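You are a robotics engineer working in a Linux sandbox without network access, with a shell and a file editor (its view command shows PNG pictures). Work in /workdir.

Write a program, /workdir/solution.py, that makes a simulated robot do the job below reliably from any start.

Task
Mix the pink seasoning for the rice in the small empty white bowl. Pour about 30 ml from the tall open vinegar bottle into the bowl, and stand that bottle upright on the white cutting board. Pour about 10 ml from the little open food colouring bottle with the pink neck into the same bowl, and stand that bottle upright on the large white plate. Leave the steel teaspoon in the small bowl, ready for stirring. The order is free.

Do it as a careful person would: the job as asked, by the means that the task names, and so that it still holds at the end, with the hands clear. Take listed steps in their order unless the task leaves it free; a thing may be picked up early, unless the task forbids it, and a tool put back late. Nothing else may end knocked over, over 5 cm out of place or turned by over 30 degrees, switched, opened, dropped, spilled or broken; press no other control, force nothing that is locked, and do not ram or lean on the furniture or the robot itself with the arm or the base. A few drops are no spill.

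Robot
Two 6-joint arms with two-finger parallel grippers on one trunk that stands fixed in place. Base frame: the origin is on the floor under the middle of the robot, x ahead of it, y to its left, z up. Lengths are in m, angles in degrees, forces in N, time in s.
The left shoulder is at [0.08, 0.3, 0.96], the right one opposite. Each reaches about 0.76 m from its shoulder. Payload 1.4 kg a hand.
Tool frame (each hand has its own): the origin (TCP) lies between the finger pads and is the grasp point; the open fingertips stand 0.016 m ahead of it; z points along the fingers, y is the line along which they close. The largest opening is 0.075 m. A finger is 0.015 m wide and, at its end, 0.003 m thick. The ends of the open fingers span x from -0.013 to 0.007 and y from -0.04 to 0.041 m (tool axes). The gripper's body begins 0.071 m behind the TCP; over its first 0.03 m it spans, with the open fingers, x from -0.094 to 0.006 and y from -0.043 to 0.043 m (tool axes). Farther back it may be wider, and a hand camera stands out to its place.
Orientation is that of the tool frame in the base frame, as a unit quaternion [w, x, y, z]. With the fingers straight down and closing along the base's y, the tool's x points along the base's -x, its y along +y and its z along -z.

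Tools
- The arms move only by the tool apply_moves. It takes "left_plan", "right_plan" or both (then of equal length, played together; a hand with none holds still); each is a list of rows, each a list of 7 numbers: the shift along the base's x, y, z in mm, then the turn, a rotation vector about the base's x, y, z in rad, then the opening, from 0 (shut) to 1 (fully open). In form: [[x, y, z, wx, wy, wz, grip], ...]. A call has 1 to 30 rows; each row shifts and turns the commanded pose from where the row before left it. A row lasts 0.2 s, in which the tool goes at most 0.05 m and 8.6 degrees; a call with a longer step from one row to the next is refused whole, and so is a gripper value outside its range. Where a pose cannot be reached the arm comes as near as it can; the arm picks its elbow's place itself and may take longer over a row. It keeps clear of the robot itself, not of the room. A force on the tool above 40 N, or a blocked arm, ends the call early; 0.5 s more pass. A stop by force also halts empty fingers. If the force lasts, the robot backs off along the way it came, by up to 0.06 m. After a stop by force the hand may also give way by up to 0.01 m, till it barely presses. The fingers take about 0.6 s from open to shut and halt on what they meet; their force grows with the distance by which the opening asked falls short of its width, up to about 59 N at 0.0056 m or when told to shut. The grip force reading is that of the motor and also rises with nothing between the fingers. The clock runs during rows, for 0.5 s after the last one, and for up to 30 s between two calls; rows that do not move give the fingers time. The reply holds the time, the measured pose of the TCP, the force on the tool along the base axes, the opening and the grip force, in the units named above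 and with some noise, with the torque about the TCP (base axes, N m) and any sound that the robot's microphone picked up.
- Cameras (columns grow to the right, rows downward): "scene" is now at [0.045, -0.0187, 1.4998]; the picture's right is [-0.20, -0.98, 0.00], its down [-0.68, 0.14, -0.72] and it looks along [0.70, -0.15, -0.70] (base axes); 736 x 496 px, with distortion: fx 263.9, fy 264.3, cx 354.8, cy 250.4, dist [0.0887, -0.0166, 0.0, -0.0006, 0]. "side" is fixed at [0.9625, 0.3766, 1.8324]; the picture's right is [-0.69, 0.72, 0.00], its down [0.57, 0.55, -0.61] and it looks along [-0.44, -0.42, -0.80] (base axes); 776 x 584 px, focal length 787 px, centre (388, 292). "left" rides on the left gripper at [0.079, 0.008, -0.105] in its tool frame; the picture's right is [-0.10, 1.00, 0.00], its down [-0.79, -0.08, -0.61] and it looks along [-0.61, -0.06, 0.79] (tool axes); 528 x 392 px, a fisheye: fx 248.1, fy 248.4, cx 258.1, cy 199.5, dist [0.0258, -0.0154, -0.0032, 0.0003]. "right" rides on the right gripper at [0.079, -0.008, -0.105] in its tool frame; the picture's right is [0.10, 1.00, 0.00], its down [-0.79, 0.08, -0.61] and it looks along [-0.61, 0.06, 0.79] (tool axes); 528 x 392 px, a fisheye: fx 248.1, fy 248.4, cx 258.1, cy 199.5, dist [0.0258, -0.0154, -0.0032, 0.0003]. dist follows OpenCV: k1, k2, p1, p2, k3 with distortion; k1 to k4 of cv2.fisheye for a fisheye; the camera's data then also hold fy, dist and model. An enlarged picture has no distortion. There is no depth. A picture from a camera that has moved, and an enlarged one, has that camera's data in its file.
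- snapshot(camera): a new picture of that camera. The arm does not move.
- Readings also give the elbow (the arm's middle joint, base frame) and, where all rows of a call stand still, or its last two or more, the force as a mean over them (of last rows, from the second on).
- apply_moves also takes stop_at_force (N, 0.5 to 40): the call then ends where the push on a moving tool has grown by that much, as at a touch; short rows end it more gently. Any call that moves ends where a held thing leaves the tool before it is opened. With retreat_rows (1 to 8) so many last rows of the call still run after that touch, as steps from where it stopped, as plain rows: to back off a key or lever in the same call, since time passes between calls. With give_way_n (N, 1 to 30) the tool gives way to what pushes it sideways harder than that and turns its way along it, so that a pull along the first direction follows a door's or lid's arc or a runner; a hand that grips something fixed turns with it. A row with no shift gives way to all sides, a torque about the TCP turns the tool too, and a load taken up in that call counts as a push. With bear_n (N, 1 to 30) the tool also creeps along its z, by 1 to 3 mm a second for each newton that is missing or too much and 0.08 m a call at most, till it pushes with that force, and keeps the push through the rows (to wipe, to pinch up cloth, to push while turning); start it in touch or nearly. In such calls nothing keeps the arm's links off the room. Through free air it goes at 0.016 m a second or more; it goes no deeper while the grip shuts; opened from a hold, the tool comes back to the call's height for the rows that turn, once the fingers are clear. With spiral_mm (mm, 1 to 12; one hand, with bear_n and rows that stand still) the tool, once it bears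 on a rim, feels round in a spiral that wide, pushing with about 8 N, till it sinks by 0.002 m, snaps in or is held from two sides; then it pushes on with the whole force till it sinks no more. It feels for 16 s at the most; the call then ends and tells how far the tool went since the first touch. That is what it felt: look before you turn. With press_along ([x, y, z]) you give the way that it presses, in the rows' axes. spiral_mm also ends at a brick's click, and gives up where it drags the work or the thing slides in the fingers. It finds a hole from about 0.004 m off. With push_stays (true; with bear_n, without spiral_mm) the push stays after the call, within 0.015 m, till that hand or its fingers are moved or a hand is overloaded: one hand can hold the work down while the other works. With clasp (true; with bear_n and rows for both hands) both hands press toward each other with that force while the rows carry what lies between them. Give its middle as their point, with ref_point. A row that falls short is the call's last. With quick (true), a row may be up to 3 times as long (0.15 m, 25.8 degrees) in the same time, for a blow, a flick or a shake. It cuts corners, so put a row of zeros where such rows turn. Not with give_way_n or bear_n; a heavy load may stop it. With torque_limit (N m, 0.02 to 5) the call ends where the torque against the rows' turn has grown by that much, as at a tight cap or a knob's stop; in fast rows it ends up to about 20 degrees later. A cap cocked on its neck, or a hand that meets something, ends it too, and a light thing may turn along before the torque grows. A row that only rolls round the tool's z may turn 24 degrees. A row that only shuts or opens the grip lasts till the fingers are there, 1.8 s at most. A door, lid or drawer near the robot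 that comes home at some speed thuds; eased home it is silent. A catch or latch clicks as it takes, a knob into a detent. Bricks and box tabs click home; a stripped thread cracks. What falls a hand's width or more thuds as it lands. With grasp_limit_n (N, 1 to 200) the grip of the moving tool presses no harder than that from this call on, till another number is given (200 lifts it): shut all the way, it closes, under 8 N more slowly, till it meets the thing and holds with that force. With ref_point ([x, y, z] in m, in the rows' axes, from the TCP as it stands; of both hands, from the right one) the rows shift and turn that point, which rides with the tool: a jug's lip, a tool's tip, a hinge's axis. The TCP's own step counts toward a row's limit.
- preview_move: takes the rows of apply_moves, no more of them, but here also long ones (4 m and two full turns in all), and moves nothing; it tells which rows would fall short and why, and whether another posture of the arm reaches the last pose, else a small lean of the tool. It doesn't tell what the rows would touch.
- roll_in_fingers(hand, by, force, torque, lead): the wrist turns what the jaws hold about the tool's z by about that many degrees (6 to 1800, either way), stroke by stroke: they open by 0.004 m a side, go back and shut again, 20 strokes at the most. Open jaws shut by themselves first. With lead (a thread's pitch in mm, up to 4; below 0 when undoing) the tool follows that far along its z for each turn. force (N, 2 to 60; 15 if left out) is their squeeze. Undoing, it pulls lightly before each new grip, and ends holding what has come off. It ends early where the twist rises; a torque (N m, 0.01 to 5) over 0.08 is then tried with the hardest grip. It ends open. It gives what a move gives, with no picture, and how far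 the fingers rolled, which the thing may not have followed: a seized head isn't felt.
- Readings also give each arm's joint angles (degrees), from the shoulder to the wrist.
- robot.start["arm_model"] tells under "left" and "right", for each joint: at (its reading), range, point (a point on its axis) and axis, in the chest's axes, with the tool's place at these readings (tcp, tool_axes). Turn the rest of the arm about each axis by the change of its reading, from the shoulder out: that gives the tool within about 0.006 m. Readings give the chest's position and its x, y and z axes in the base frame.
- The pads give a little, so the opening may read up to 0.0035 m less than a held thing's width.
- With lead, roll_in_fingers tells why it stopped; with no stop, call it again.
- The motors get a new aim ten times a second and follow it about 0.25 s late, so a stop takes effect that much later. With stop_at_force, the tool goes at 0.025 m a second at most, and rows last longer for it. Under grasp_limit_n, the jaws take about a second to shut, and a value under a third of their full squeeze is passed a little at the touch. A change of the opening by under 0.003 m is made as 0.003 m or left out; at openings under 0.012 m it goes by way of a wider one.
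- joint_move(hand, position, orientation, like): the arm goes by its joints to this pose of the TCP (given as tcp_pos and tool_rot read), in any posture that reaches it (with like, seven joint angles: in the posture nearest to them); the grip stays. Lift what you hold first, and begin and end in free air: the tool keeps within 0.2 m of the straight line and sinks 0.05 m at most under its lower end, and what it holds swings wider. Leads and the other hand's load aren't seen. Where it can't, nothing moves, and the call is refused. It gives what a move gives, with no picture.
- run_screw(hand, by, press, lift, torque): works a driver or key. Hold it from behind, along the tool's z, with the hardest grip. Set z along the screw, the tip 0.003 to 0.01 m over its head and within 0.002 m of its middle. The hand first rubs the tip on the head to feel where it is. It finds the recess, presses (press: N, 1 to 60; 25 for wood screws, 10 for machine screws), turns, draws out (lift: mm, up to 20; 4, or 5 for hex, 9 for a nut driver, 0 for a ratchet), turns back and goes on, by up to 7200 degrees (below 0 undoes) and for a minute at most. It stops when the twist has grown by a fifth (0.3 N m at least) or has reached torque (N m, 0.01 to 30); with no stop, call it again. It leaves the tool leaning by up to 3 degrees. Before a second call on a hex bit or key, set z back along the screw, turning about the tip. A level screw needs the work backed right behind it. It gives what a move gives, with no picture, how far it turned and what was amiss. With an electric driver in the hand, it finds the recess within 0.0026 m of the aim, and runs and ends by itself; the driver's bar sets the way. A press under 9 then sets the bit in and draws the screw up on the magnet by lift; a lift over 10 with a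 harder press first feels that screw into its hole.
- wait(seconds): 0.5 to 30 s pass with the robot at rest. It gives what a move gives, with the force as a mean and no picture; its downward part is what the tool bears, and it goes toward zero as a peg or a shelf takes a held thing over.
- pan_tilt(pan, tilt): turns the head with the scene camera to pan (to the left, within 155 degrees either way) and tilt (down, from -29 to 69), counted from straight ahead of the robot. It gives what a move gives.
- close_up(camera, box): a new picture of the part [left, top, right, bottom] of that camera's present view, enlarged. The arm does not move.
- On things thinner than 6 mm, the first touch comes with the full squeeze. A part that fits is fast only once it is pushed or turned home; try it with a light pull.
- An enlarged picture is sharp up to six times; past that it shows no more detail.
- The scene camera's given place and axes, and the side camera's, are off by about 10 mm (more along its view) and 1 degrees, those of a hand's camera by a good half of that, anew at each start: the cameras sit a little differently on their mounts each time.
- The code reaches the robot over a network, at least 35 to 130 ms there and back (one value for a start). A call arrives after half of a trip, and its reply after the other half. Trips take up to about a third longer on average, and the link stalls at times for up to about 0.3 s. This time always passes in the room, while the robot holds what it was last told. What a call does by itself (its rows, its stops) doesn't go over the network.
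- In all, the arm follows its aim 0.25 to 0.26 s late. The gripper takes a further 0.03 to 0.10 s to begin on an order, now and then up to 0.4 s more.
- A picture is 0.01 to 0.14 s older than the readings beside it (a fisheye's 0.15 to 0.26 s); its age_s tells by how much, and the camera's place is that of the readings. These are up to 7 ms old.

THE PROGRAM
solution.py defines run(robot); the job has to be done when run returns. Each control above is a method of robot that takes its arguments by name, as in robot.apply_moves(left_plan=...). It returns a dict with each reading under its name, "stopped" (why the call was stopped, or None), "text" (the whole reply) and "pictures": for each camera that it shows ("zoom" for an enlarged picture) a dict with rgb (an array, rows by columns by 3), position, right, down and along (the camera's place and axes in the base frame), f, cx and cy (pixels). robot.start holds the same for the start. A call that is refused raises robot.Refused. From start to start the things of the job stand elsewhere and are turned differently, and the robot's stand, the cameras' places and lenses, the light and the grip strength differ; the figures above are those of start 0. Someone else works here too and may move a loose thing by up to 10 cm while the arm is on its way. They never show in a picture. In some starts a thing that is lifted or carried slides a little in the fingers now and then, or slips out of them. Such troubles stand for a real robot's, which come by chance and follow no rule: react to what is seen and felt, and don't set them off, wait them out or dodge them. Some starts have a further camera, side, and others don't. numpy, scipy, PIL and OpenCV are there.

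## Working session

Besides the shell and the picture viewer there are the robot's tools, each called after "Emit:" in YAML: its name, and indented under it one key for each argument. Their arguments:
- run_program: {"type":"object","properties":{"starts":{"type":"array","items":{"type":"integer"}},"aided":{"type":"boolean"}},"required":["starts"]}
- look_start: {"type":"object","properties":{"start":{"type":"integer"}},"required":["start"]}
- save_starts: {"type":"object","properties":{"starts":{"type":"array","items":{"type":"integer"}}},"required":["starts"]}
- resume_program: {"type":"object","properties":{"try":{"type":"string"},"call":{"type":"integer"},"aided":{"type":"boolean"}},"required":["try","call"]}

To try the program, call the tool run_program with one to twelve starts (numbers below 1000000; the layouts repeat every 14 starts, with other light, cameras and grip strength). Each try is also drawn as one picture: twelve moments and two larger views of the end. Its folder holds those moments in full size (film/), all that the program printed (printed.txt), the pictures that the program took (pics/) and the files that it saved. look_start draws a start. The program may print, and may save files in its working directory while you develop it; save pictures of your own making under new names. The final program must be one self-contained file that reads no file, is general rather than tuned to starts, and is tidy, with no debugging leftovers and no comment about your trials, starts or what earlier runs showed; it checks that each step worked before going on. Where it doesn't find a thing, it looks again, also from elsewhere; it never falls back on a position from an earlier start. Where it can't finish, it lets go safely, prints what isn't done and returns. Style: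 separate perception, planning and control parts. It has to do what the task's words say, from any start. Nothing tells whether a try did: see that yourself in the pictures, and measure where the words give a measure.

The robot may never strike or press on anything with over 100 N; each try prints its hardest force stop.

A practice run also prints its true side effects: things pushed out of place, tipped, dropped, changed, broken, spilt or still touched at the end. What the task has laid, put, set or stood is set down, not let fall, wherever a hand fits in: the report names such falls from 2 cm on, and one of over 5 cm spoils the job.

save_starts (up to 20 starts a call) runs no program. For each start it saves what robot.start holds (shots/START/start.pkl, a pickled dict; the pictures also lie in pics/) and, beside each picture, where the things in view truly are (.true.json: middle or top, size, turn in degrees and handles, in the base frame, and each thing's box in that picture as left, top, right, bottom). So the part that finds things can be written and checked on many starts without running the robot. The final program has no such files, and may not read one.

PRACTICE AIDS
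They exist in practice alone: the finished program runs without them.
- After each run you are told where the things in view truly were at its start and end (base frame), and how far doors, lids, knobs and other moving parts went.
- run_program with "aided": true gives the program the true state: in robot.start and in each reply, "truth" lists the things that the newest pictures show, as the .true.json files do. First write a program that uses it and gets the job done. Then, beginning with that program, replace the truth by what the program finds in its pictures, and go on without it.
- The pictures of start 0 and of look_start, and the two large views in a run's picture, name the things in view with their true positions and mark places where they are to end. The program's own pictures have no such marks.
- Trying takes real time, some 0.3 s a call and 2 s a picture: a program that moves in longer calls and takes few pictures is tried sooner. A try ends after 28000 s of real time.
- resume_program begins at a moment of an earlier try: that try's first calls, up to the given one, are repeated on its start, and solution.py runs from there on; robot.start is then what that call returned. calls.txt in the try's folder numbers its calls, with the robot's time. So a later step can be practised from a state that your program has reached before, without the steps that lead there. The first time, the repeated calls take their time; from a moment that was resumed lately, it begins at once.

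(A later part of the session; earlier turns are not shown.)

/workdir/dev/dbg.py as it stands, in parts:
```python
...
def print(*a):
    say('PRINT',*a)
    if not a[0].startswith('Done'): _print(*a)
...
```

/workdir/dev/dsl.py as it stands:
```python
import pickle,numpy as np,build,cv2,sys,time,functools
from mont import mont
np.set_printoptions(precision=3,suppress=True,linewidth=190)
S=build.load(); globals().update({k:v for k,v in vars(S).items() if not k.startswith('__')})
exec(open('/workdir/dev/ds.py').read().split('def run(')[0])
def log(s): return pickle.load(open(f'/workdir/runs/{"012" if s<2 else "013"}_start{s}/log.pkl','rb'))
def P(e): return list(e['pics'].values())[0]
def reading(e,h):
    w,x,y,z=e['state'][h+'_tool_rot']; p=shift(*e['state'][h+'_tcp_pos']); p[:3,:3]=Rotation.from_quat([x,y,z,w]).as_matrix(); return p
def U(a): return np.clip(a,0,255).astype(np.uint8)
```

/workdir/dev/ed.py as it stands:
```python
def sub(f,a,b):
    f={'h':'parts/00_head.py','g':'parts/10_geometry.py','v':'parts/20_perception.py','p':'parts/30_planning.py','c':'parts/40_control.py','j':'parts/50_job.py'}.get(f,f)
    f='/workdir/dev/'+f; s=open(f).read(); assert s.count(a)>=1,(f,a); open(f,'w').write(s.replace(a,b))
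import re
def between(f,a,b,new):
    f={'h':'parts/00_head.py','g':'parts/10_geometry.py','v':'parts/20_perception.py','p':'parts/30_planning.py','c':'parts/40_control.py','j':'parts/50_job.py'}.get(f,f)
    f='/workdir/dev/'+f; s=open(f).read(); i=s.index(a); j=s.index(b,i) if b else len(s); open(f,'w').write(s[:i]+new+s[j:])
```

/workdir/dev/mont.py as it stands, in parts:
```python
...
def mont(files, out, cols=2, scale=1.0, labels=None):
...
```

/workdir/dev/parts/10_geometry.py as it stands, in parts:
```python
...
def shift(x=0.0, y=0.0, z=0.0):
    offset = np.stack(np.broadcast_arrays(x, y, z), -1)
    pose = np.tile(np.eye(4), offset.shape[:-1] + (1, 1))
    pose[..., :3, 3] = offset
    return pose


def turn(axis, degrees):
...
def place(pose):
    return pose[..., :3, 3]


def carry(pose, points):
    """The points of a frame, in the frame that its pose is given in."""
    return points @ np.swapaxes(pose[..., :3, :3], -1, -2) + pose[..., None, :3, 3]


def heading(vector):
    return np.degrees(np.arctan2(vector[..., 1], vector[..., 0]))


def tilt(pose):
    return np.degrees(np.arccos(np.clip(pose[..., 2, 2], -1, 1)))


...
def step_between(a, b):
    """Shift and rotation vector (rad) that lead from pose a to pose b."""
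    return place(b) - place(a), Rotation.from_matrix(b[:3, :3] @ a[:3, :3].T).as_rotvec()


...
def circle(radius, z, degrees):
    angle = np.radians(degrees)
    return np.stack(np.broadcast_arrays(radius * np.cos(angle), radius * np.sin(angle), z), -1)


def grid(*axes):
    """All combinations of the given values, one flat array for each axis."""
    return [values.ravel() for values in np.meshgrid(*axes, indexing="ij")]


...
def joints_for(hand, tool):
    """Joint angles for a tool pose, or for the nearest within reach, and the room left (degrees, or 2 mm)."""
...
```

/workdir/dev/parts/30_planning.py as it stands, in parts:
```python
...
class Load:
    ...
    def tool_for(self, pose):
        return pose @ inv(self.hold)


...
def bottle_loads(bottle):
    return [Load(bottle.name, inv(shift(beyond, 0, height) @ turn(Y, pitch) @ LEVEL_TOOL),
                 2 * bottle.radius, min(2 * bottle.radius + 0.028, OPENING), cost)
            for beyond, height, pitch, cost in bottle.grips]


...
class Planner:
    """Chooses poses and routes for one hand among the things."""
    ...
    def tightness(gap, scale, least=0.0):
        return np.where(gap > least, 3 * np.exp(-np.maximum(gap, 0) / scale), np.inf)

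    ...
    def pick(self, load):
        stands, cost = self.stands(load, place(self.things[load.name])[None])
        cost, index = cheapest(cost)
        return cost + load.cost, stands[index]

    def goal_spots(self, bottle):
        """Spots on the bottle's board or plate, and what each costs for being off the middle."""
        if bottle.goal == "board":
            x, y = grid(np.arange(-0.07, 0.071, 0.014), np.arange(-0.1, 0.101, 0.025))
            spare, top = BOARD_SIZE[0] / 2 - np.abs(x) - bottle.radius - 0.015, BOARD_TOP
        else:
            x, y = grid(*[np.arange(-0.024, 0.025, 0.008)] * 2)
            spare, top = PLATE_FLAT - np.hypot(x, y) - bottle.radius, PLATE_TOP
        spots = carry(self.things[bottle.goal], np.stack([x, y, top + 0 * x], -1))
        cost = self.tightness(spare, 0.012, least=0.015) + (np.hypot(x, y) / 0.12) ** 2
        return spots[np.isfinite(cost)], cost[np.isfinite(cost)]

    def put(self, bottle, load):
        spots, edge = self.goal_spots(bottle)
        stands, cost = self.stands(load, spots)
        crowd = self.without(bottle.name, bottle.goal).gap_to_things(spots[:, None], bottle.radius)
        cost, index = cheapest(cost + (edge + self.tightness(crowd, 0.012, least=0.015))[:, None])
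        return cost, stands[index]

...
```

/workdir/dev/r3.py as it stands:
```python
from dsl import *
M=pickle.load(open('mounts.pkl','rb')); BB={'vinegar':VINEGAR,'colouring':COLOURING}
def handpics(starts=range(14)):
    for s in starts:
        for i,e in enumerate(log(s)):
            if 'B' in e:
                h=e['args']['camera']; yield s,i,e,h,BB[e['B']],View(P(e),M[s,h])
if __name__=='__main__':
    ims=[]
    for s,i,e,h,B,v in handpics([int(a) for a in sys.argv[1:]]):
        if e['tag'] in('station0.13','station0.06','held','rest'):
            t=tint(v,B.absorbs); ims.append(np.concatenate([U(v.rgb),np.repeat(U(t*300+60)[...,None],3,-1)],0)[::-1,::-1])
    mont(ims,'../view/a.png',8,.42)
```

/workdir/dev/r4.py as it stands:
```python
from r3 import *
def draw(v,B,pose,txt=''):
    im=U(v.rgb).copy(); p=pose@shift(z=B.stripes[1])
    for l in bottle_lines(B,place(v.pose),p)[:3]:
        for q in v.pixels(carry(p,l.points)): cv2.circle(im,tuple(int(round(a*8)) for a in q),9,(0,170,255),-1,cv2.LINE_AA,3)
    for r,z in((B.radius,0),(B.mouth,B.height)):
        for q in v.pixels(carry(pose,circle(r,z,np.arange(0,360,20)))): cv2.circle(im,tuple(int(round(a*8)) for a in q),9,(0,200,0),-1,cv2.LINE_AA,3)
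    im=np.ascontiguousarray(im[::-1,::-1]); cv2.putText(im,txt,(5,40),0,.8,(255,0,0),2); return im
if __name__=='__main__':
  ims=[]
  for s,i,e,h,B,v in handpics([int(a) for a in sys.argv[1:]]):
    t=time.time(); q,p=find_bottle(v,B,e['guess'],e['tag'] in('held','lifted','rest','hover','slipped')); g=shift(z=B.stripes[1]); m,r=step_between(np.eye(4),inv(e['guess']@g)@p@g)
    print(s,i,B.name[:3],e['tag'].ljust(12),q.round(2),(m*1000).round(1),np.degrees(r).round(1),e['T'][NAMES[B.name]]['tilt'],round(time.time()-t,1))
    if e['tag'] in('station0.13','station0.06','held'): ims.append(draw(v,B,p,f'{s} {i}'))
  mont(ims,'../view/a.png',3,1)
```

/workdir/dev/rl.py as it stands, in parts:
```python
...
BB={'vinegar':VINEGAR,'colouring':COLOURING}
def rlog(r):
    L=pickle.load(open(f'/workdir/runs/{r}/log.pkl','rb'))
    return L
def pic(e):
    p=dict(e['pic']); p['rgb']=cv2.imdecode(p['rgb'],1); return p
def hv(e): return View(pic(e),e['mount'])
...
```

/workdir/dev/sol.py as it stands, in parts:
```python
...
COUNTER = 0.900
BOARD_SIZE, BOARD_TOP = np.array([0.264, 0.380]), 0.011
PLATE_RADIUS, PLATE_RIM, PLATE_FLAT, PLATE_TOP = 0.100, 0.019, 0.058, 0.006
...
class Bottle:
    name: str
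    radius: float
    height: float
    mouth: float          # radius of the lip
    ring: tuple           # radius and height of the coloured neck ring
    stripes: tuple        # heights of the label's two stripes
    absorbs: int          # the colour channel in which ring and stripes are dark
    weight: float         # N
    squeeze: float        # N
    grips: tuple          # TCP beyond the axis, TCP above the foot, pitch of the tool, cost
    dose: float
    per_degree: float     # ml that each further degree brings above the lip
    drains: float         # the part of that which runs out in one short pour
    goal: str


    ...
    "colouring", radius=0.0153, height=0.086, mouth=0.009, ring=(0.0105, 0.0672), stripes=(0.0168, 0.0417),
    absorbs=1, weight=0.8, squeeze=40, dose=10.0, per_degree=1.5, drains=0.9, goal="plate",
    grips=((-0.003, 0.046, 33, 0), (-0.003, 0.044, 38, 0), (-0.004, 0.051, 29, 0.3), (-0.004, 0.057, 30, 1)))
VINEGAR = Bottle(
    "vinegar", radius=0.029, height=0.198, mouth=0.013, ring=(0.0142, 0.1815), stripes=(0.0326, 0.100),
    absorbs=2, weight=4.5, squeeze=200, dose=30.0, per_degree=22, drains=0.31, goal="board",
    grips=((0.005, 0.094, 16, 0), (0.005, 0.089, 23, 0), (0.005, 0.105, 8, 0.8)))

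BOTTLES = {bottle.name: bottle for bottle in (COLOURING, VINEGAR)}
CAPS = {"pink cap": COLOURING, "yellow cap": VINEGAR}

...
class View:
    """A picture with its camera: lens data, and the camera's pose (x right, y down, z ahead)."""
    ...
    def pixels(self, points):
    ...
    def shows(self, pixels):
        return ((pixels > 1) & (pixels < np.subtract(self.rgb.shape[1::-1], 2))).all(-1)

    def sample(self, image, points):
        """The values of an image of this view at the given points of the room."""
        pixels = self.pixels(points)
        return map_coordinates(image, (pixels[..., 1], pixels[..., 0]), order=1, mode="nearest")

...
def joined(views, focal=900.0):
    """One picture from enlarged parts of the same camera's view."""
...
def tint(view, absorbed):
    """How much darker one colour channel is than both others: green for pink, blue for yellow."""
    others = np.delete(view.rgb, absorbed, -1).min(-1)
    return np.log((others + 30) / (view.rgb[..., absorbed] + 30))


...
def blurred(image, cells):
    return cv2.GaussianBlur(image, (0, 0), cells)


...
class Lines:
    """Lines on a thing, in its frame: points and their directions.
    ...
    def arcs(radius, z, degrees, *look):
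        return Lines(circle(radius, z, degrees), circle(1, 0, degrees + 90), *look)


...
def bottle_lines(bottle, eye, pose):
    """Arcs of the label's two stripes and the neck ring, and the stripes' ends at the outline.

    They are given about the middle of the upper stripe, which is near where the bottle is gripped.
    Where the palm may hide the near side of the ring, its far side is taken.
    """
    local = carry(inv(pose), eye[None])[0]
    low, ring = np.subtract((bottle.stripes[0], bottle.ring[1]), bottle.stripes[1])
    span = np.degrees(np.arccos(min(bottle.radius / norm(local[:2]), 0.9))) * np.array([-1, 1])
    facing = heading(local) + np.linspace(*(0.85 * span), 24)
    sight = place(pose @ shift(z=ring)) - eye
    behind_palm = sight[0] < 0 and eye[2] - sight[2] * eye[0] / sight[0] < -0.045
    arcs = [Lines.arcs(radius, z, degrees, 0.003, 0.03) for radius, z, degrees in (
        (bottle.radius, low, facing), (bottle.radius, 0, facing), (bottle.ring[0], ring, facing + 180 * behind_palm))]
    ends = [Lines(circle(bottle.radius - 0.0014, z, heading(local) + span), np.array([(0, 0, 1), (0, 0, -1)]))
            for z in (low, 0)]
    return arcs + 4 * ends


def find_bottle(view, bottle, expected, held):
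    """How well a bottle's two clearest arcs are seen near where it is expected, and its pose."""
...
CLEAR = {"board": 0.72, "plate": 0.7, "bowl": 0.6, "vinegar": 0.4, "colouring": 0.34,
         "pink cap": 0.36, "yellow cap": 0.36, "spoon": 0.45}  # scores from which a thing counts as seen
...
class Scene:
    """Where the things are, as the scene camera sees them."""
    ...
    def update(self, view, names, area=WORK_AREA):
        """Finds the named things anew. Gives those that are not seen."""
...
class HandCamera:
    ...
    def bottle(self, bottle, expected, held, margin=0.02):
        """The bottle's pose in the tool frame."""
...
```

View /workdir/runs/030_start217/film.png

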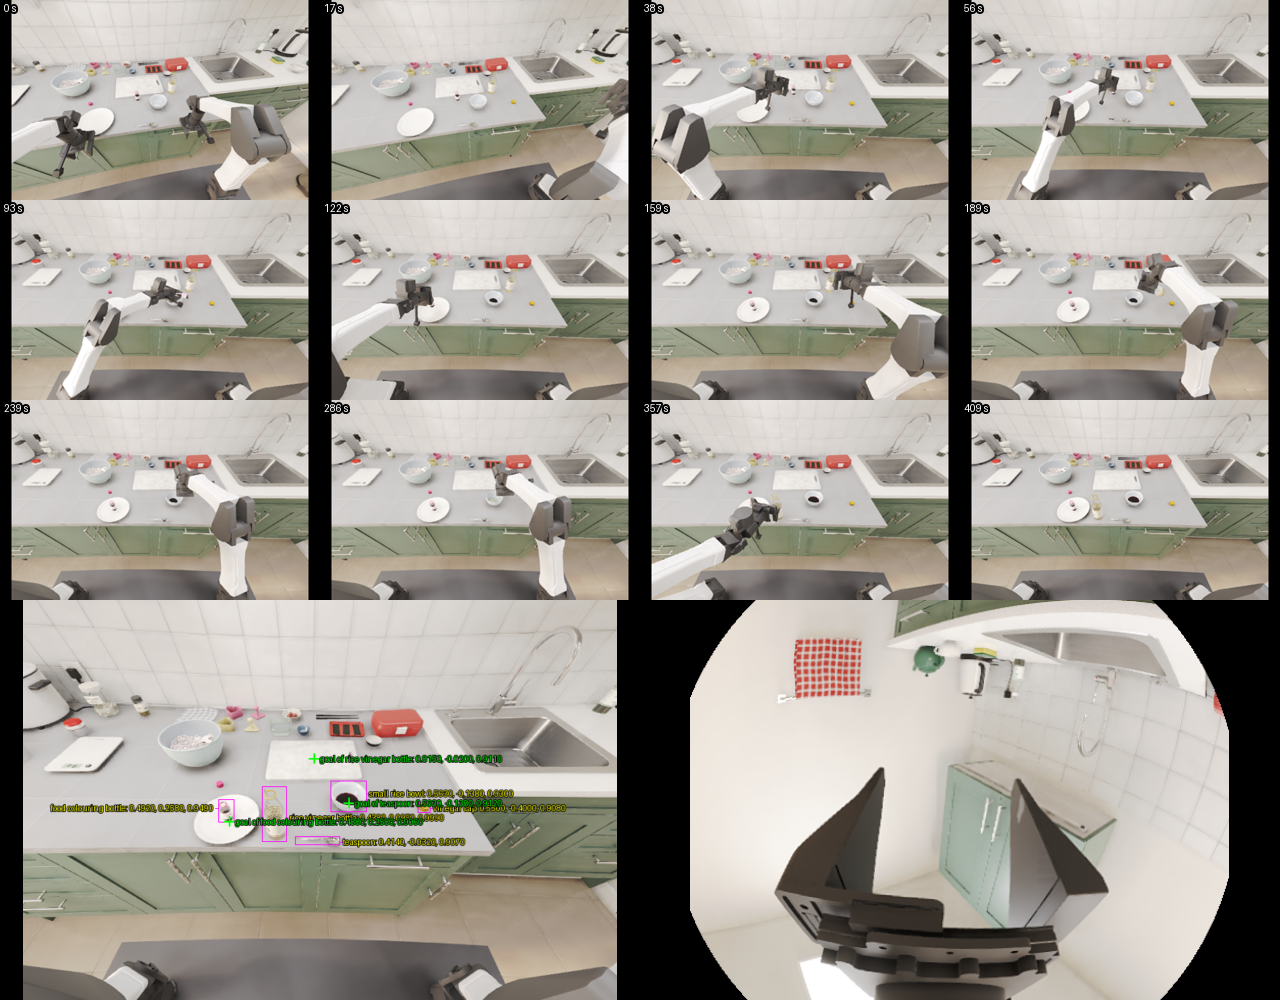

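```bash
cd /workdir; cut -c1-230 runs/030_start217/dbg.txt | grep -v -E "refit_outline|trim|advance|pool_vol" | sed -n '75,84p'; cat dev/rl.py; cat dev/mont.py | head -30; cat dev/c1.py
```

```text
359 PRINT Trying again: the vinegar bottle has been moved
363 [226 p95] find_spoon 0.62 [ 0.42  -0.022  0.9  ] 84 None
363 [226 p95] update unseen [] boa[ 0.819 -0.015] pla[0.497 0.263] bow[ 0.566 -0.13 ] vin[0.44 0.1 ] col[0.502 0.264] pin[0.653 0.331] yel[ 0.547 -0.385] spo[ 0.413 -0.092]
363 [228 p97] plan_errand left inf False [0.005 0.    0.094]
363 [228 p97] plan_errand left 0.42 False [-0.003  0.     0.044]
363 PRINT Trying again: no grip can be reached
363 [230 p99] find_spoon 0.62 [ 0.42  -0.024  0.9  ] 84 None
363 [230 p99] update unseen [] boa[ 0.819 -0.015] pla[0.497 0.263] bow[ 0.566 -0.13 ] vin[0.44 0.1 ] col[0.502 0.264] pin[0.653 0.331] yel[ 0.545 -0.385] spo[ 0.413 -0.093]
363 [232 p101] plan_errand left inf False [0.005 0.    0.094]
363 [232 p101] plan_errand left 0.42 False [-0.003  0.     0.044]
from dsl import *
import glob
BB={'vinegar':VINEGAR,'colouring':COLOURING}
def rlog(r):
    L=pickle.load(open(f'/workdir/runs/{r}/log.pkl','rb'))
    return L
def pic(e):
    p=dict(e['pic']); p['rgb']=cv2.imdecode(p['rgb'],1); return p
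def hv(e): return View(pic(e),e['mount'])
from r4 import draw
import sys
from PIL import Image, ImageDraw
def mont(files, out, cols=2, scale=1.0, labels=None):
    ims=[Image.open(f).convert('RGB') if isinstance(f,str) else Image.fromarray(f) for f in files]
    if scale!=1: ims=[i.resize((int(i.width*scale),int(i.height*scale)),Image.LANCZOS) for i in ims]
    w=max(i.width for i in ims); h=max(i.height for i in ims)
    rows=(len(ims)+cols-1)//cols
    M=Image.new('RGB',(w*cols,h*rows))
    for k,i in enumerate(ims):
        M.paste(i,((k%cols)*w,(k//cols)*h))
        t=labels[k] if labels else (files[k][-28:] if isinstance(files[k],str) else str(k))
        ImageDraw.Draw(M).text(((k%cols)*w+3,(k//cols)*h+3),t,fill=(255,0,0))
    M.save(out)
if __name__=='__main__':
    mont(sys.argv[4:],sys.argv[1],int(sys.argv[2]),float(sys.argv[3]))
from rl import *
import sys
L=rlog(sys.argv[1]); ims=[]
for i,e in enumerate(L):
    if 'pose' in e and 'room_view' in e['stack'] and 'spoon' in e['stack']:
        v=View(pic(e),e['pose']); im=np.ascontiguousarray(v.rgb.astype(np.uint8))
        s,p=e['res']
        for q in v.pixels(carry(p,place(shift(np.array([0,.044,.14]),0,0.006)))): cv2.circle(im,tuple(int(x) for x in q),3,(255,0,0),1)
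        cv2.putText(im,f'{i} {s:.2f}',(5,20),0,.7,(255,255,0),2)
        ims.append(im)
print(len(ims))
ims=ims[:6]
while len(ims)%3: ims.append(ims[0]*0)
cv2.imwrite('../view/a.png',np.vstack([np.hstack(ims[k:k+3]) for k in range(0,len(ims),3)])[...,::-1])
```

```bash
cd /workdir/dev; grep -n "def draw" -A14 r4.py; cat dsl.py | head -20; cat > d1.py <<'EOF'
from rl import *
L=rlog('030_start217'); ims=[]
for i in (91,92,93):
    e=L[i]; v=hv(e); B=BB[e['B']]
    im=np.ascontiguousarray(v.rgb.astype(np.uint8))
    for pose,col in ((e['expected'],(0,0,255)),(e['res'][1],(255,0,0))):
        p=pose@shift(z=B.stripes[1])
        for l in bottle_lines(B,place(v.pose),p)[:3]:
            for q in v.pixels(carry(p,l.points))[::3]: cv2.circle(im,tuple(int(x) for x in q),1,col,-1)
    ims.append(im); print(e['args'],im.shape, e['res'][0], place(inv(e['res'][1])), e['state']['left_joint angles'])
from mont import mont
mont(ims,'../view/a.png',3)
EOF
python3 d1.py
```

```text
2:def draw(v,B,pose,txt=''):
3-    im=U(v.rgb).copy(); p=pose@shift(z=B.stripes[1])
4-    for l in bottle_lines(B,place(v.pose),p)[:3]:
5-        for q in v.pixels(carry(p,l.points)): cv2.circle(im,tuple(int(round(a*8)) for a in q),9,(0,170,255),-1,cv2.LINE_AA,3)
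6-    for r,z in((B.radius,0),(B.mouth,B.height)):
7-        for q in v.pixels(carry(pose,circle(r,z,np.arange(0,360,20)))): cv2.circle(im,tuple(int(round(a*8)) for a in q),9,(0,200,0),-1,cv2.LINE_AA,3)
8-    im=np.ascontiguousarray(im[::-1,::-1]); cv2.putText(im,txt,(5,40),0,.8,(255,0,0),2); return im
9-if __name__=='__main__':
10-  ims=[]
11-  for s,i,e,h,B,v in handpics([int(a) for a in sys.argv[1:]]):
12-    t=time.time(); q,p=find_bottle(v,B,e['guess'],e['tag'] in('held','lifted','rest','hover','slipped')); g=shift(z=B.stripes[1]); m,r=step_between(np.eye(4),inv(e['guess']@g)@p@g)
13-    print(s,i,B.name[:3],e['tag'].ljust(12),q.round(2),(m*1000).round(1),np.degrees(r).round(1),e['T'][NAMES[B.name]]['tilt'],round(time.time()-t,1))
14-    if e['tag'] in('station0.13','station0.06','held'): ims.append(draw(v,B,p,f'{s} {i}'))
15-  mont(ims,'../view/a.png',3,1)
import pickle,numpy as np,build,cv2,sys,time,functools
from mont import mont
np.set_printoptions(precision=3,suppress=True,linewidth=190)
S=build.load(); globals().update({k:v for k,v in vars(S).items() if not k.startswith('__')})
exec(open('/workdir/dev/ds.py').read().split('def run(')[0])
def log(s): return pickle.load(open(f'/workdir/runs/{"012" if s<2 else "013"}_start{s}/log.pkl','rb'))
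def P(e): return list(e['pics'].values())[0]
def reading(e,h):
    w,x,y,z=e['state'][h+'_tool_rot']; p=shift(*e['state'][h+'_tcp_pos']); p[:3,:3]=Rotation.from_quat([x,y,z,w]).as_matrix(); return p
def U(a): return np.clip(a,0,255).astype(np.uint8)
{'camera': 'left', 'box': [156, 0, 344, 202]} (528, 528, 3) 0.875 [-0.114 -0.002  0.176] [36.3, -38.5, 0.0, 142.6, 0.7, 103.8, 2.9]
{'camera': 'left', 'box': [177, 0, 323, 189]} (528, 528, 3) 1.0 [-0.088 -0.001  0.167] [34.0, -32.3, 0.0, 145.6, -12.0, 101.7, 2.1]
{'camera': 'left', 'box': [159, 0, 333, 246]} (528, 528, 3) 0.9583333333333334 [-0.054  0.002  0.137] [31.9, -18.2, 0.0, 145.0, -25.5, 99.6, 0.3]
```

View /workdir/view/a.png

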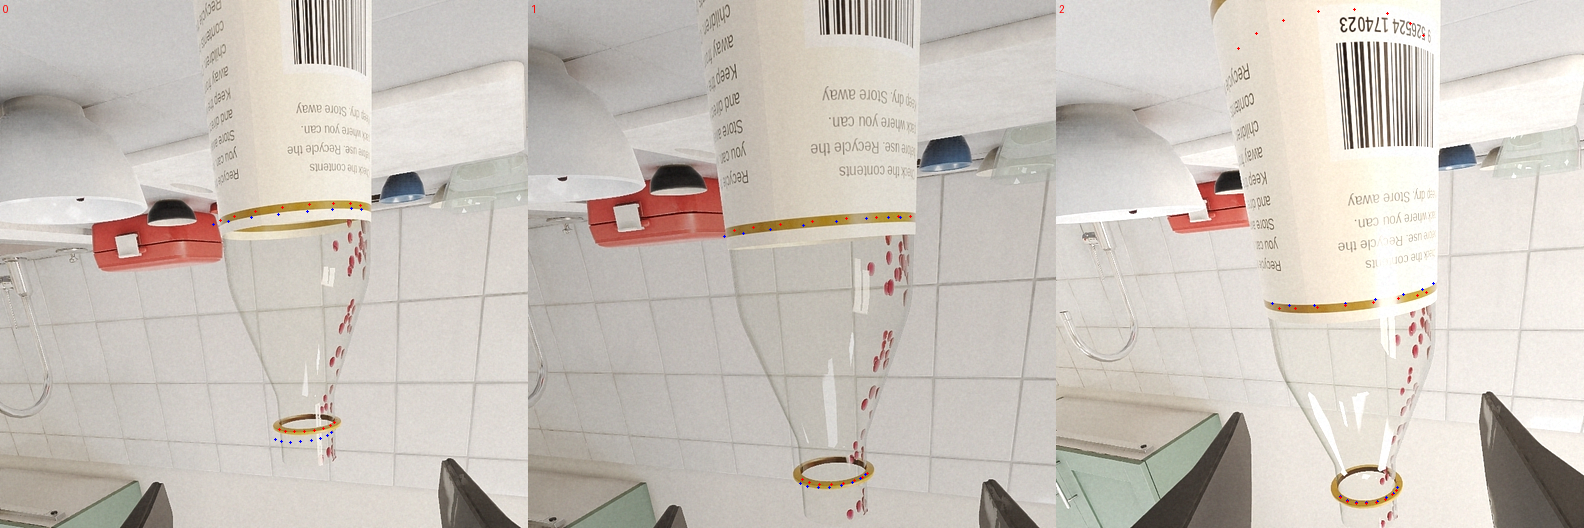

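```bash
cd /workdir/dev; cat > d2.py <<'EOF'
from rl import *
def T(x,y,a=0,z=COUNTER): return shift(x,y,z)@turn(Z,a)
things={'board':T(.819,-.015,2),'plate':T(.497,.263),'bowl':T(.566,-.13),'vinegar':T(.44,.1),'colouring':T(.502,.264,0,.906),'pink cap':T(.653,.331),'yellow cap':T(.547,-.385),'spoon':T(.413,-.092,84)}
for hand,off in (('left',(0,0)),('left',(.011,-.004)),('left',(.02,0)),('right',(0.003,-.003))):
    P=Planner(hand,lambda p:p,{k:shift(*off)@v for k,v in things.items()},np.array([.045,0,1.5]))
    for load in bottle_loads(VINEGAR):
        c,s=P.put(VINEGAR,load); c2,s2=P.pick(load)
        print(hand,off,place(inv(load.hold)),'put',round(c,2),place(s),heading(s[:3,0]).round(),'room',joints_for(hand,load.tool_for(s))[1].round(1),'pick',round(c2,2))
EOF
python3 d2.py
cat > d3.py <<'EOF'
from rl import *
out={'vinegar':[],'colouring':[]}
for r in sorted(glob.glob('/workdir/runs/030_*')+glob.glob('/workdir/runs/027_*')):
    L=rlog(r.split('/')[-1])
    for i,e in enumerate(L):
        if 'mount' in e and (not e['held'] or i%7==0):
            v=hv(e); B=BB[e['B']]; p=e['res'][1]@shift(z=B.stripes[1]); eye=place(v.pose)
            per_mm=0.001*v.focal[0]/norm(place(p)-eye)
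            col=blurred(tint(v,B.absorbs),0.5*per_mm); row=[]
            for l in bottle_lines(B,eye,p)[:3]:
                on=np.max([v.sample(col,carry(p,l.points+(0,0,u))) for u in(-.0007,0,.0007)],0)
                a,b=(v.sample(col,carry(p,l.points+(0,0,u))) for u in(-.003,.003))
                ok=v.shows(v.pixels(carry(p,l.points)))
                row.append(np.median((on-np.maximum(a,b))[ok]) if ok.sum()>5 else np.nan)
            out[e['B']].append(row)
            if e['B']=='vinegar' and np.nanmin(row)<0.2: print(r[-12:],i,e['held'],np.round(row,2),round(e['res'][0],2))
for k,v in out.items(): print(k,len(v)); print(np.nanpercentile(v,[0,2,10,50,90],axis=0))
EOF
python3 d3.py | tail -50
```

```text
left (0, 0) [0.005 0.    0.094] put inf [ 0.753 -0.117  0.911] -180.0 room -240.1 pick 0.12
left (0, 0) [0.005 0.    0.089] put inf [ 0.753 -0.117  0.911] -180.0 room -234.9 pick 0.03
left (0, 0) [0.005 0.    0.105] put 2.7 [0.746 0.082 0.911] -15.0 room 12.6 pick 1.16
left (0.011, -0.004) [0.005 0.    0.094] put inf [ 0.764 -0.121  0.911] -180.0 room -245.9 pick 0.11
left (0.011, -0.004) [0.005 0.    0.089] put inf [ 0.764 -0.121  0.911] -180.0 room -240.6 pick 0.03
left (0.011, -0.004) [0.005 0.    0.105] put 3.83 [0.757 0.078 0.911] -15.0 room 7.0 pick 1.15
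left (0.02, 0) [0.005 0.    0.094] put inf [ 0.773 -0.117  0.911] -180.0 room -249.0 pick 0.11
left (0.02, 0) [0.005 0.    0.089] put inf [ 0.773 -0.117  0.911] -180.0 room -243.7 pick 0.03
left (0.02, 0) [0.005 0.    0.105] put inf [ 0.773 -0.117  0.911] -180.0 room -253.6 pick 1.14
right (0.003, -0.003) [0.005 0.    0.094] put inf [ 0.756 -0.12   0.911] -180.0 room -202.5 pick 0.1
right (0.003, -0.003) [0.005 0.    0.089] put inf [ 0.756 -0.12   0.911] -180.0 room -197.2 pick 0.03
right (0.003, -0.003) [0.005 0.    0.105] put 5.49 [ 0.756 -0.12   0.911] 30.0 room 9.6 pick 1.12
030_start214 56 True [0.47 0.43 0.09] 0.96
030_start214 70 True [0.47 0.47 0.07] 0.96
030_start215 66 False [0.36 0.23 0.05] 0.88
030_start215 70 True [0.44 0.32 0.01] 0.96
030_start215 91 True [ 0.47  0.36 -0.01] 0.96
030_start215 98 True [ 0.45  0.26 -0.  ] 0.83
030_start216 55 False [0.43 0.27 0.01] 0.88
030_start216 56 True [ 0.47  0.24 -0.  ] 0.92
030_start216 63 True [ 0.48  0.35 -0.  ] 0.92
030_start216 70 True [ 0.49  0.36 -0.  ] 0.96
030_start216 77 True [ 0.49  0.33 -0.  ] 0.96
030_start216 105 True [ 0.43  0.26 -0.01] 0.88
030_start217 47 False [0.28 0.2  0.  ] 0.88
030_start217 77 True [ 0.42  0.3  -0.  ] 0.96
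030_start217 84 True [ 0.38  0.19 -0.  ] 0.83
030_start217 93 False [-0.    0.52  0.58] 0.96
030_start218 51 False [0.33 0.27 0.01] 0.88
030_start218 70 True [ 0.33  0.37 -0.  ] 0.96
030_start218 91 True [ 0.31  0.35 -0.  ] 1.0
030_start218 98 True [ 0.38  0.18 -0.  ] 0.67
030_start219 46 False [0.34 0.39 0.01] 0.88
030_start219 56 True [ 0.4   0.47 -0.  ] 0.92
030_start219 77 True [ 0.44  0.29 -0.01] 0.88
030_start221 51 False [0.32 0.2  0.01] 0.83
030_start221 63 True [ 0.41  0.37 -0.  ] 1.0
030_start221 84 True [ 0.4   0.21 -0.  ] 0.88
030_start222 47 False [0.38 0.39 0.11] 0.92
030_start222 56 True [0.43 0.44 0.13] 0.96
030_start222 63 True [0.45 0.45 0.07] 1.0
030_start222 77 True [0.46 0.35 0.06] 1.0
030_start223 67 False [ 0.36  0.16 -0.  ] 0.79
030_start223 77 True [ 0.42  0.38 -0.  ] 1.0
030_start223 88 False [0.25 0.17 0.02] 0.67
030_start223 96 False [0.26 0.18 0.01] 0.58
030_start223 112 True [ 0.38  0.32 -0.  ] 0.96
030_start224 49 False [0.35 0.28 0.12] 0.96
030_start224 63 True [0.54 0.39 0.08] 0.83
030_start224 77 True [0.56 0.42 0.07] 0.92
vinegar 205
[[-0.004  0.16  -0.008]
 [ 0.176  0.179 -0.007]
 [ 0.324  0.242 -0.003]
 [ 0.43   0.39   0.393]
 [ 0.52   0.529  0.539]]
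colouring 136
[[0.068 0.054 0.105]
 [0.074 0.083 0.138]
 [0.112 0.094 0.166]
 [0.188 0.156 0.257]
 [0.251 0.209 0.313]]
```

```bash
cd /workdir/dev; cat > d4.py <<'EOF'
from rl import *
L=rlog('030_start217')
for a in (87,94):
  v=joined([View(pic(L[a])),View(pic(L[a+1]))])
  sc=Scene(None); print(sc.update(v,list(CLEAR)))
  for k,p in sc.things.items(): print(k,place(p),heading(p[:3,0]).round(1))
  for hand,off in (('left',(0.003,-0.003)),('left',(.011,-.004)),('right',(0.003,-.003))):
    P=Planner(hand,lambda p:p,{k:shift(*off)@v for k,v in sc.things.items()},np.array([.045,0,1.5]))
    for load in bottle_loads(VINEGAR)[2:]:
        c,s=P.put(VINEGAR,load); c2,s2=P.pick(load)
        print(hand,off,place(inv(load.hold)),'put',round(c,2),place(s),heading(s[:3,0]).round(),'room',joints_for(hand,load.tool_for(s))[1].round(1),'pick',round(c2,2))
EOF
python3 d4.py
```

```text
[]
board [ 0.819 -0.015  0.9  ] 0.8
plate [0.497 0.263 0.9  ] 2.8
bowl [ 0.566 -0.13   0.9  ] -7.8
vinegar [0.44 0.1  0.9 ] 0.0
colouring [0.502 0.264 0.906] 0.0
pink cap [0.653 0.331 0.9  ] 0.0
yellow cap [ 0.547 -0.385  0.9  ] 0.0
spoon [ 0.413 -0.093  0.9  ] 84.0
left (0.003, -0.003) [0.005 0.    0.105] put 3.15 [0.751 0.081 0.911] -15.0 room 9.9 pick 1.15
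left (0.011, -0.004) [0.005 0.    0.105] put inf [ 0.762 -0.12   0.911] -180.0 room -249.4 pick 1.15
right (0.003, -0.003) [0.005 0.    0.105] put inf [ 0.754 -0.119  0.911] -180.0 room -206.5 pick 1.12
[]
board [ 0.819 -0.015  0.9  ] 0.8
plate [0.497 0.263 0.9  ] 2.9
bowl [ 0.566 -0.13   0.9  ] 0.8
vinegar [0.44 0.1  0.9 ] 0.0
colouring [0.502 0.264 0.906] 0.0
pink cap [0.653 0.331 0.9  ] 0.0
yellow cap [ 0.547 -0.385  0.9  ] 0.0
spoon [ 0.413 -0.092  0.9  ] 84.0
left (0.003, -0.003) [0.005 0.    0.105] put 3.15 [0.751 0.081 0.911] -15.0 room 9.9 pick 1.15
left (0.011, -0.004) [0.005 0.    0.105] put inf [ 0.762 -0.12   0.911] -180.0 room -249.4 pick 1.15
right (0.003, -0.003) [0.005 0.    0.105] put inf [ 0.754 -0.119  0.911] -180.0 room -206.5 pick 1.13
```

```bash
cd /workdir/dev; cat > e36.py <<'EOF'
from ed import *
between('p','''        if bottle.goal == "board":
            x, y = grid(''','''    def put(self, bottle, load):''','''        if bottle.goal == "board":
            x, y = grid(np.arange(-0.09, 0.091, 0.01), np.arange(-0.14, 0.141, 0.02))
            to_edge, top = (BOARD_SIZE / 2 - np.abs(np.c_[x, y])).min(-1), BOARD_TOP
        else:
            x, y = grid(*[np.arange(-0.032, 0.033, 0.008)] * 2)
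            to_edge, top = PLATE_FLAT - np.hypot(x, y), PLATE_TOP
        spots = carry(self.things[bottle.goal], np.stack([x, y, top + 0 * x], -1))
        cost = 3 * self.tightness(to_edge - bottle.radius, 0.012, least=0.01) + (np.hypot(x, y) / 0.12) ** 2
        return spots[np.isfinite(cost)], cost[np.isfinite(cost)]

''')
sub('h','''(0.005, 0.105, 8, 0.8)))''','''(0.001, 0.105, 8, 0.8)))''')
sub('h','''    absorbs: int          # the colour channel in which ring and stripes are dark
''','''    absorbs: int          # the colour channel in which ring and stripes are dark
    contrast: float       # how much darker the stripes are in it, at the least
''')
sub('h','''    absorbs=1, weight''','''    absorbs=1, contrast=0.03, weight''')
sub('h','''    absorbs=2, weight''','''    absorbs=2, contrast=0.08, weight''')
sub('v','''    arcs = [Lines.arcs(radius, z, degrees, 0.003, 0.03) for radius, z, degrees in (
        (bottle.radius, low, facing), (bottle.radius, 0, facing), (bottle.ring[0], ring, facing + 180 * behind_palm))]
''','''    arcs = [Lines.arcs(bottle.radius, z, facing, 0.003, bottle.contrast) for z in (low, 0)]
    arcs.append(Lines.arcs(bottle.ring[0], ring, facing + 180 * behind_palm, 0.003, 0.03))
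''')
EOF
python3 e36.py; python3 d4.py | tail -3; grep -l plan_errand *.py; cat > d5.py <<'EOF'
from rl import *
import sys
D=[]
for r in sorted(glob.glob('/workdir/runs/030_*'))[int(sys.argv[1])::2]:
    L=rlog(r.split('/')[-1])
    for i,e in enumerate(L):
        if 'mount' in e and e['B']=='vinegar' and (not e['held'] or i%5==0):
            s,p=find_bottle(hv(e),VINEGAR,e['expected'],e['held']); g=shift(z=.1)
            m,w=step_between(np.eye(4),inv(e['res'][1]@g)@p@g)
            D.append((s,e['res'][0],norm(m)*1000,np.degrees(norm(w))))
            if D[-1][2]>1.2 or D[-1][3]>1 or s<.62: print(r[-12:],i,e['held'],np.round(D[-1],2),flush=True)
print(len(D),np.percentile(D,[0,5,50,95,100],axis=0))
EOF
(python3 d5.py 0 > d5a.txt &  python3 d5.py 1 > d5b.txt; wait); cat d5a.txt d5b.txt
```

```text
left (0.003, -0.003) [0.001 0.    0.105] put 2.7 [0.751 0.101 0.911] -15.0 room 14.8 pick 1.16
left (0.011, -0.004) [0.001 0.    0.105] put 3.19 [0.759 0.1   0.911] -15.0 room 11.0 pick 1.15
right (0.003, -0.003) [0.001 0.    0.105] put 3.57 [ 0.754 -0.139  0.911] 30.0 room 13.6 pick 1.12
dbg.py
ds.py
e1.py
fake.py
p2.py
q1.py
sol.py
sol_014.py
030_start212 90 True [0.79 0.92 0.52 1.8 ]
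030_start216 70 True [0.83 0.96 0.04 1.15]
030_start218 51 False [0.83 0.88 1.26 1.58]
030_start218 100 True [0.71 0.88 0.58 1.11]
030_start223 67 False [0.71 0.79 1.36 2.32]
030_start223 88 False [0.54 0.67 0.18 0.1 ]
030_start223 96 False [0.54 0.58 0.26 0.11]
67 [[0.542 0.583 0.    0.   ]
 [0.708 0.846 0.016 0.025]
 [0.917 1.    0.065 0.076]
 [1.    1.    0.511 1.136]
 [1.    1.    1.363 2.318]]
030_start215 80 True [0.75 0.92 1.49 3.23]
030_start217 85 True [0.75 0.79 0.38 1.31]
030_start217 91 False [0.83 0.88 4.09 2.73]
030_start224 49 False [0.88 0.96 2.03 1.31]
42 [[0.75  0.792 0.    0.   ]
 [0.752 0.875 0.025 0.025]
 [0.875 0.958 0.072 0.043]
 [1.    1.    1.458 1.31 ]
 [1.    1.    4.095 3.232]]
```

```bash
cd /workdir/dev; cat > d6.py <<'EOF'
from rl import *
import sol
L=rlog(sys.argv[1]); e=L[int(sys.argv[2])]
f=sol.fit_lines
def g(view,images,lines_at,start,spread,reaches,expected):
    p,seen=f(view,images,lines_at,start,spread,reaches,expected)
    m,w=step_between(np.eye(4),inv(expected)@start); m2,w2=step_between(np.eye(4),inv(expected)@p)
    print((m*1000).round(0),np.degrees(w).round(0),'->',(m2*1000).round(1),np.degrees(w2).round(1),np.mean(seen[:3],1),np.array(seen[3:5]).ravel().astype(int))
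    return p,seen
sol.fit_lines=g
B=BB[e['B']]
for c in (.03,.08): print(c,find_bottle(hv(e),replace(B,contrast=c),e['expected'],e['held'])[0])
EOF
python3 d6.py 030_start217 93; python3 d6.py 030_start217 91
```

```text
[0. 0. 0.] [-0. -0. -0.] -> [ 1.  -0.1  1.1] [ 0.2 -0.2  0. ] [0.083 0.958 1.   ] [0 0 1 0]
[ 0. -4.  0.] [ 4. -0.  0.] -> [11.9 -0.4  5.4] [ 0.1 -5.3  0. ] [0.    0.958 1.   ] [0 0 1 1]
[0. 4. 0.] [-4. -0. -0.] -> [ 1.  -0.1  1.1] [ 0.2 -0.2 -0. ] [0.083 0.958 1.   ] [0 0 1 0]
[0. 4. 0.] [ 4. -0.  0.] -> [ 6.4 -0.3  3.2] [ 0.1 -2.6 -0. ] [0.    0.958 1.   ] [0 0 1 1]
[-24.  -4.  -4.] [ 4. -0.  0.] -> [10.2 -0.4  4.7] [ 0.1 -4.4  0. ] [0.    0.958 1.   ] [0 0 1 1]
[ 0. -4.  0.] [-4. -0. -0.] -> [ 1.  -0.1  1.1] [ 0.2 -0.2 -0. ] [0.083 0.958 1.   ] [0 0 1 0]
[-24.   8.  -4.] [-4. -0. -0.] -> [ 4.2 -0.1  2.4] [ 0.2 -1.6  0. ] [0.    0.958 1.   ] [0 0 0 0]
[-24.   0.  -4.] [-0. -0. -0.] -> [12.5 -0.4  5.6] [ 0.1 -5.6 -0. ] [0.    0.958 1.   ] [0 0 1 1]
0.03 0.9583333333333334
[0. 0. 0.] [-0. -0. -0.] -> [ 4.2 -0.1  2.3] [ 0.2 -1.6 -0. ] [0.    0.917 1.   ] [0 0 0 0]
[ 0. -4.  0.] [ 4. -0.  0.] -> [12.  -0.4  5.4] [ 0.  -5.4 -0. ] [0.    0.917 1.   ] [0 0 1 1]
[0. 4. 0.] [-4. -0. -0.] -> [ 3.2 -0.1  1.9] [ 0.2 -1.1 -0. ] [0.    0.917 1.   ] [0 0 0 0]
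[0. 4. 0.] [ 4. -0.  0.] -> [ 7.5 -0.3  3.6] [ 0.1 -3.2  0. ] [0.    0.875 1.   ] [0 0 1 1]
[-24.  -4.  -4.] [ 4. -0.  0.] -> [ 6.  -0.2  3.1] [ 0.2 -2.4 -0. ] [0.    0.917 1.   ] [0 0 0 0]
[ 0. -4.  0.] [-4. -0. -0.] -> [10.9 -0.4  5. ] [ 0.  -4.8 -0. ] [0.    0.917 1.   ] [0 0 1 1]
[-24.   8.  -4.] [-4. -0. -0.] -> [ 7.3 -0.3  3.5] [ 0.1 -3.1 -0. ] [0.    0.875 1.   ] [0 0 1 1]
[-24.   0.  -4.] [-0. -0. -0.] -> [ 2.3 -0.1  1.6] [ 0.2 -0.8 -0. ] [0.    0.833 1.   ] [0 0 1 1]
0.08 0.9166666666666666
[ 8.  4. -2.] [-0. -0. -0.] -> [11.2  1.2 -1.2] [-0.5 -2.4  0. ] [0.    0.875 0.917] [0 0 1 1]
[ 8.  8. -2.] [ 4. -0. -0.] -> [11.7  0.4 -1.1] [-1.2 -2.7 -0. ] [0.    0.875 0.917] [0 0 1 1]
[24.  4. -4.] [-0. -0. -0.] -> [25.9  0.5 -3.1] [-0.2 -1.1 -0. ] [0.    0.917 0.333] [0 0 1 0]
[24. -4. -4.] [-0. -0. -0.] -> [25.9 -1.3 -3.1] [-0.7 -1.1 -0. ] [0.    0.875 0.375] [0 0 1 1]
[24.  8. -4.] [ 4. -0. -0.] -> [27.   3.8 -2.9] [ 0.9 -1.6 -0. ] [0.    1.    0.292] [0 0 1 0]
[ 8. -4. -2.] [-4. -0.  0.] -> [11.3  1.6 -1.2] [-0.4 -2.5  0. ] [0.    0.875 1.   ] [0 0 1 0]
[ 0. 16. -2.] [ 4. -0. -0.] -> [14.5  3.6 -0.5] [-0.2 -4.8 -0. ] [0.    0.75  0.833] [0 0 0 0]
[ 0. -4. -2.] [-0. -0. -0.] -> [15.  -0.1 -0.4] [-1.6 -4.9  0. ] [0.    0.833 0.958] [0 0 1 1]
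0.03 0.875
[ 8.  4. -2.] [-0. -0. -0.] -> [11.7  1.1 -1.1] [-0.5 -2.8  0. ] [0.    0.875 0.917] [0 0 1 1]
[ 8.  8. -2.] [ 4. -0. -0.] -> [11.6  0.4 -1.2] [-1.2 -2.7  0. ] [0.    0.875 0.917] [0 0 1 1]
[24.  4. -4.] [-0. -0. -0.] -> [25.3  0.3 -3.2] [-0.1 -0.7 -0. ] [0.    0.875 0.333] [0 0 1 0]
[24. -4. -4.] [-0. -0. -0.] -> [26.  -1.4 -3. ] [-0.7 -1.1 -0. ] [0.    0.875 0.375] [0 0 1 1]
[24.  8. -4.] [ 4. -0. -0.] -> [27.   3.8 -2.9] [ 0.9 -1.6  0. ] [0.    1.    0.292] [0 0 1 0]
[ 8. -4. -2.] [-4. -0.  0.] -> [11.4  1.6 -1.2] [-0.4 -2.5 -0. ] [0.    0.875 1.   ] [0 0 1 0]
[ 0. 16. -2.] [ 4. -0. -0.] -> [14.6  3.7 -0.5] [-0.1 -4.8 -0. ] [0.    0.75  0.792] [0 0 0 0]
[ 0. -4. -2.] [-0. -0. -0.] -> [15.1 -0.1 -0.4] [-1.6 -5.   0. ] [0.    0.833 1.   ] [0 0 1 1]
0.08 0.8333333333333334
```

```bash
cd /workdir/dev; cat > d7.py <<'EOF'
from rl import *
for r in sorted(glob.glob('/workdir/runs/030_*')+glob.glob('/workdir/runs/029_*')+glob.glob('/workdir/runs/027_*')+glob.glob('/workdir/runs/024_*')):
    L=rlog(r.split('/')[-1]); row=[]; anyout=False
    for i,e in enumerate(L):
        if 'mount' in e and e['B']=='vinegar' and not e['held']:
            v=hv(e); g=shift(z=.1); p=e['res'][1]@g
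            l=bottle_lines(VINEGAR,place(v.pose),p)[0]; vis=v.shows(v.pixels(carry(p,l.points))).mean()
            m,w=step_between(np.eye(4),inv(e['expected']@g)@p)
            row.append(f'v{vis:.1f} p{tilt(p)-90:.0f} {m[0]*1000:.0f}mm {np.degrees(w[1]):.1f}'); anyout|=vis<.5
        elif row:
            if anyout: print(r[-12:],' | '.join(row))
            row=[]; anyout=False
EOF
python3 d7.py
```

```text
024_start133 v0.0 p5 13mm 2.8 | v0.0 p7 -1mm 0.5 | v1.0 p12 9mm -4.0 | v1.0 p3 -7mm 4.5
024_start133 v0.0 p9 -3mm -0.3 | v0.0 p8 0mm 0.1 | v0.3 p8 -0mm 0.1 | v1.0 p8 0mm -0.1
024_start136 v0.0 p5 -1mm 3.2 | v0.0 p8 -1mm 0.1 | v0.0 p9 3mm -1.6 | v1.0 p6 -3mm 1.8
024_start138 v0.0 p8 1mm -0.2 | v0.0 p7 -1mm 0.4 | v1.0 p8 -0mm -0.4 | v1.0 p9 0mm -0.2
/024_start32 v0.0 p5 13mm 2.3 | v0.2 p7 -1mm 0.6 | v1.0 p8 -0mm -0.1 | v1.0 p9 -0mm -0.1
027_start200 v0.0 p6 -1mm 2.7 | v0.0 p7 -1mm 0.5 | v1.0 p8 -0mm 0.1 | v1.0 p8 -0mm 0.0
027_start200 v0.0 p8 1mm -0.3 | v0.0 p8 -0mm 0.0 | v1.0 p7 -0mm 0.4 | v1.0 p8 -0mm -0.2
027_start200 v0.1 p8 -0mm 0.2 | v0.0 p8 0mm -0.0 | v1.0 p8 -1mm 0.1 | v1.0 p8 -1mm -0.0
027_start203 v0.0 p6 13mm 2.6
027_start203 v0.0 p8 -1mm 0.4 | v1.0 p7 -1mm 0.3 | v1.0 p8 -0mm -0.1
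027_start206 v0.0 p6 8mm 2.2 | v0.0 p7 -1mm 0.5 | v0.4 p8 -0mm 0.3 | v1.0 p8 -1mm 0.0
027_start206 v0.0 p9 0mm -0.4 | v0.0 p8 1mm -0.0 | v0.3 p8 -0mm 0.4 | v1.0 p8 -1mm 0.2
027_start207 v0.2 p10 -27mm -2.5
027_start207 v0.0 p8 -2mm -0.3 | v0.3 p8 2mm -0.2 | v1.0 p8 -0mm -0.4
027_start210 v0.0 p10 4mm -2.1 | v0.7 p6 -4mm 1.9 | v1.0 p8 0mm -0.2
029_start220 v0.0 p6 3mm 2.3 | v0.2 p7 -2mm 0.6 | v1.0 p8 -1mm 0.1 | v1.0 p8 -1mm -0.4
030_start214 v0.0 p5 2mm 2.6 | v0.0 p7 -1mm 0.3 | v0.3 p8 -1mm 0.2 | v1.0 p8 -0mm -0.0
030_start217 v0.0 p11 11mm -2.4 | v0.0 p8 1mm -0.3 | v1.0 p13 12mm -5.3
030_start222 v0.0 p8 4mm -0.2 | v0.0 p7 -0mm 0.3 | v1.0 p8 -0mm -0.3 | v1.0 p8 -1mm -0.2
030_start224 v1.0 p10 2mm -2.5 | v0.0 p8 0mm -0.3 | v1.0 p8 0mm 0.1 | v1.0 p8 -0mm -0.1
```

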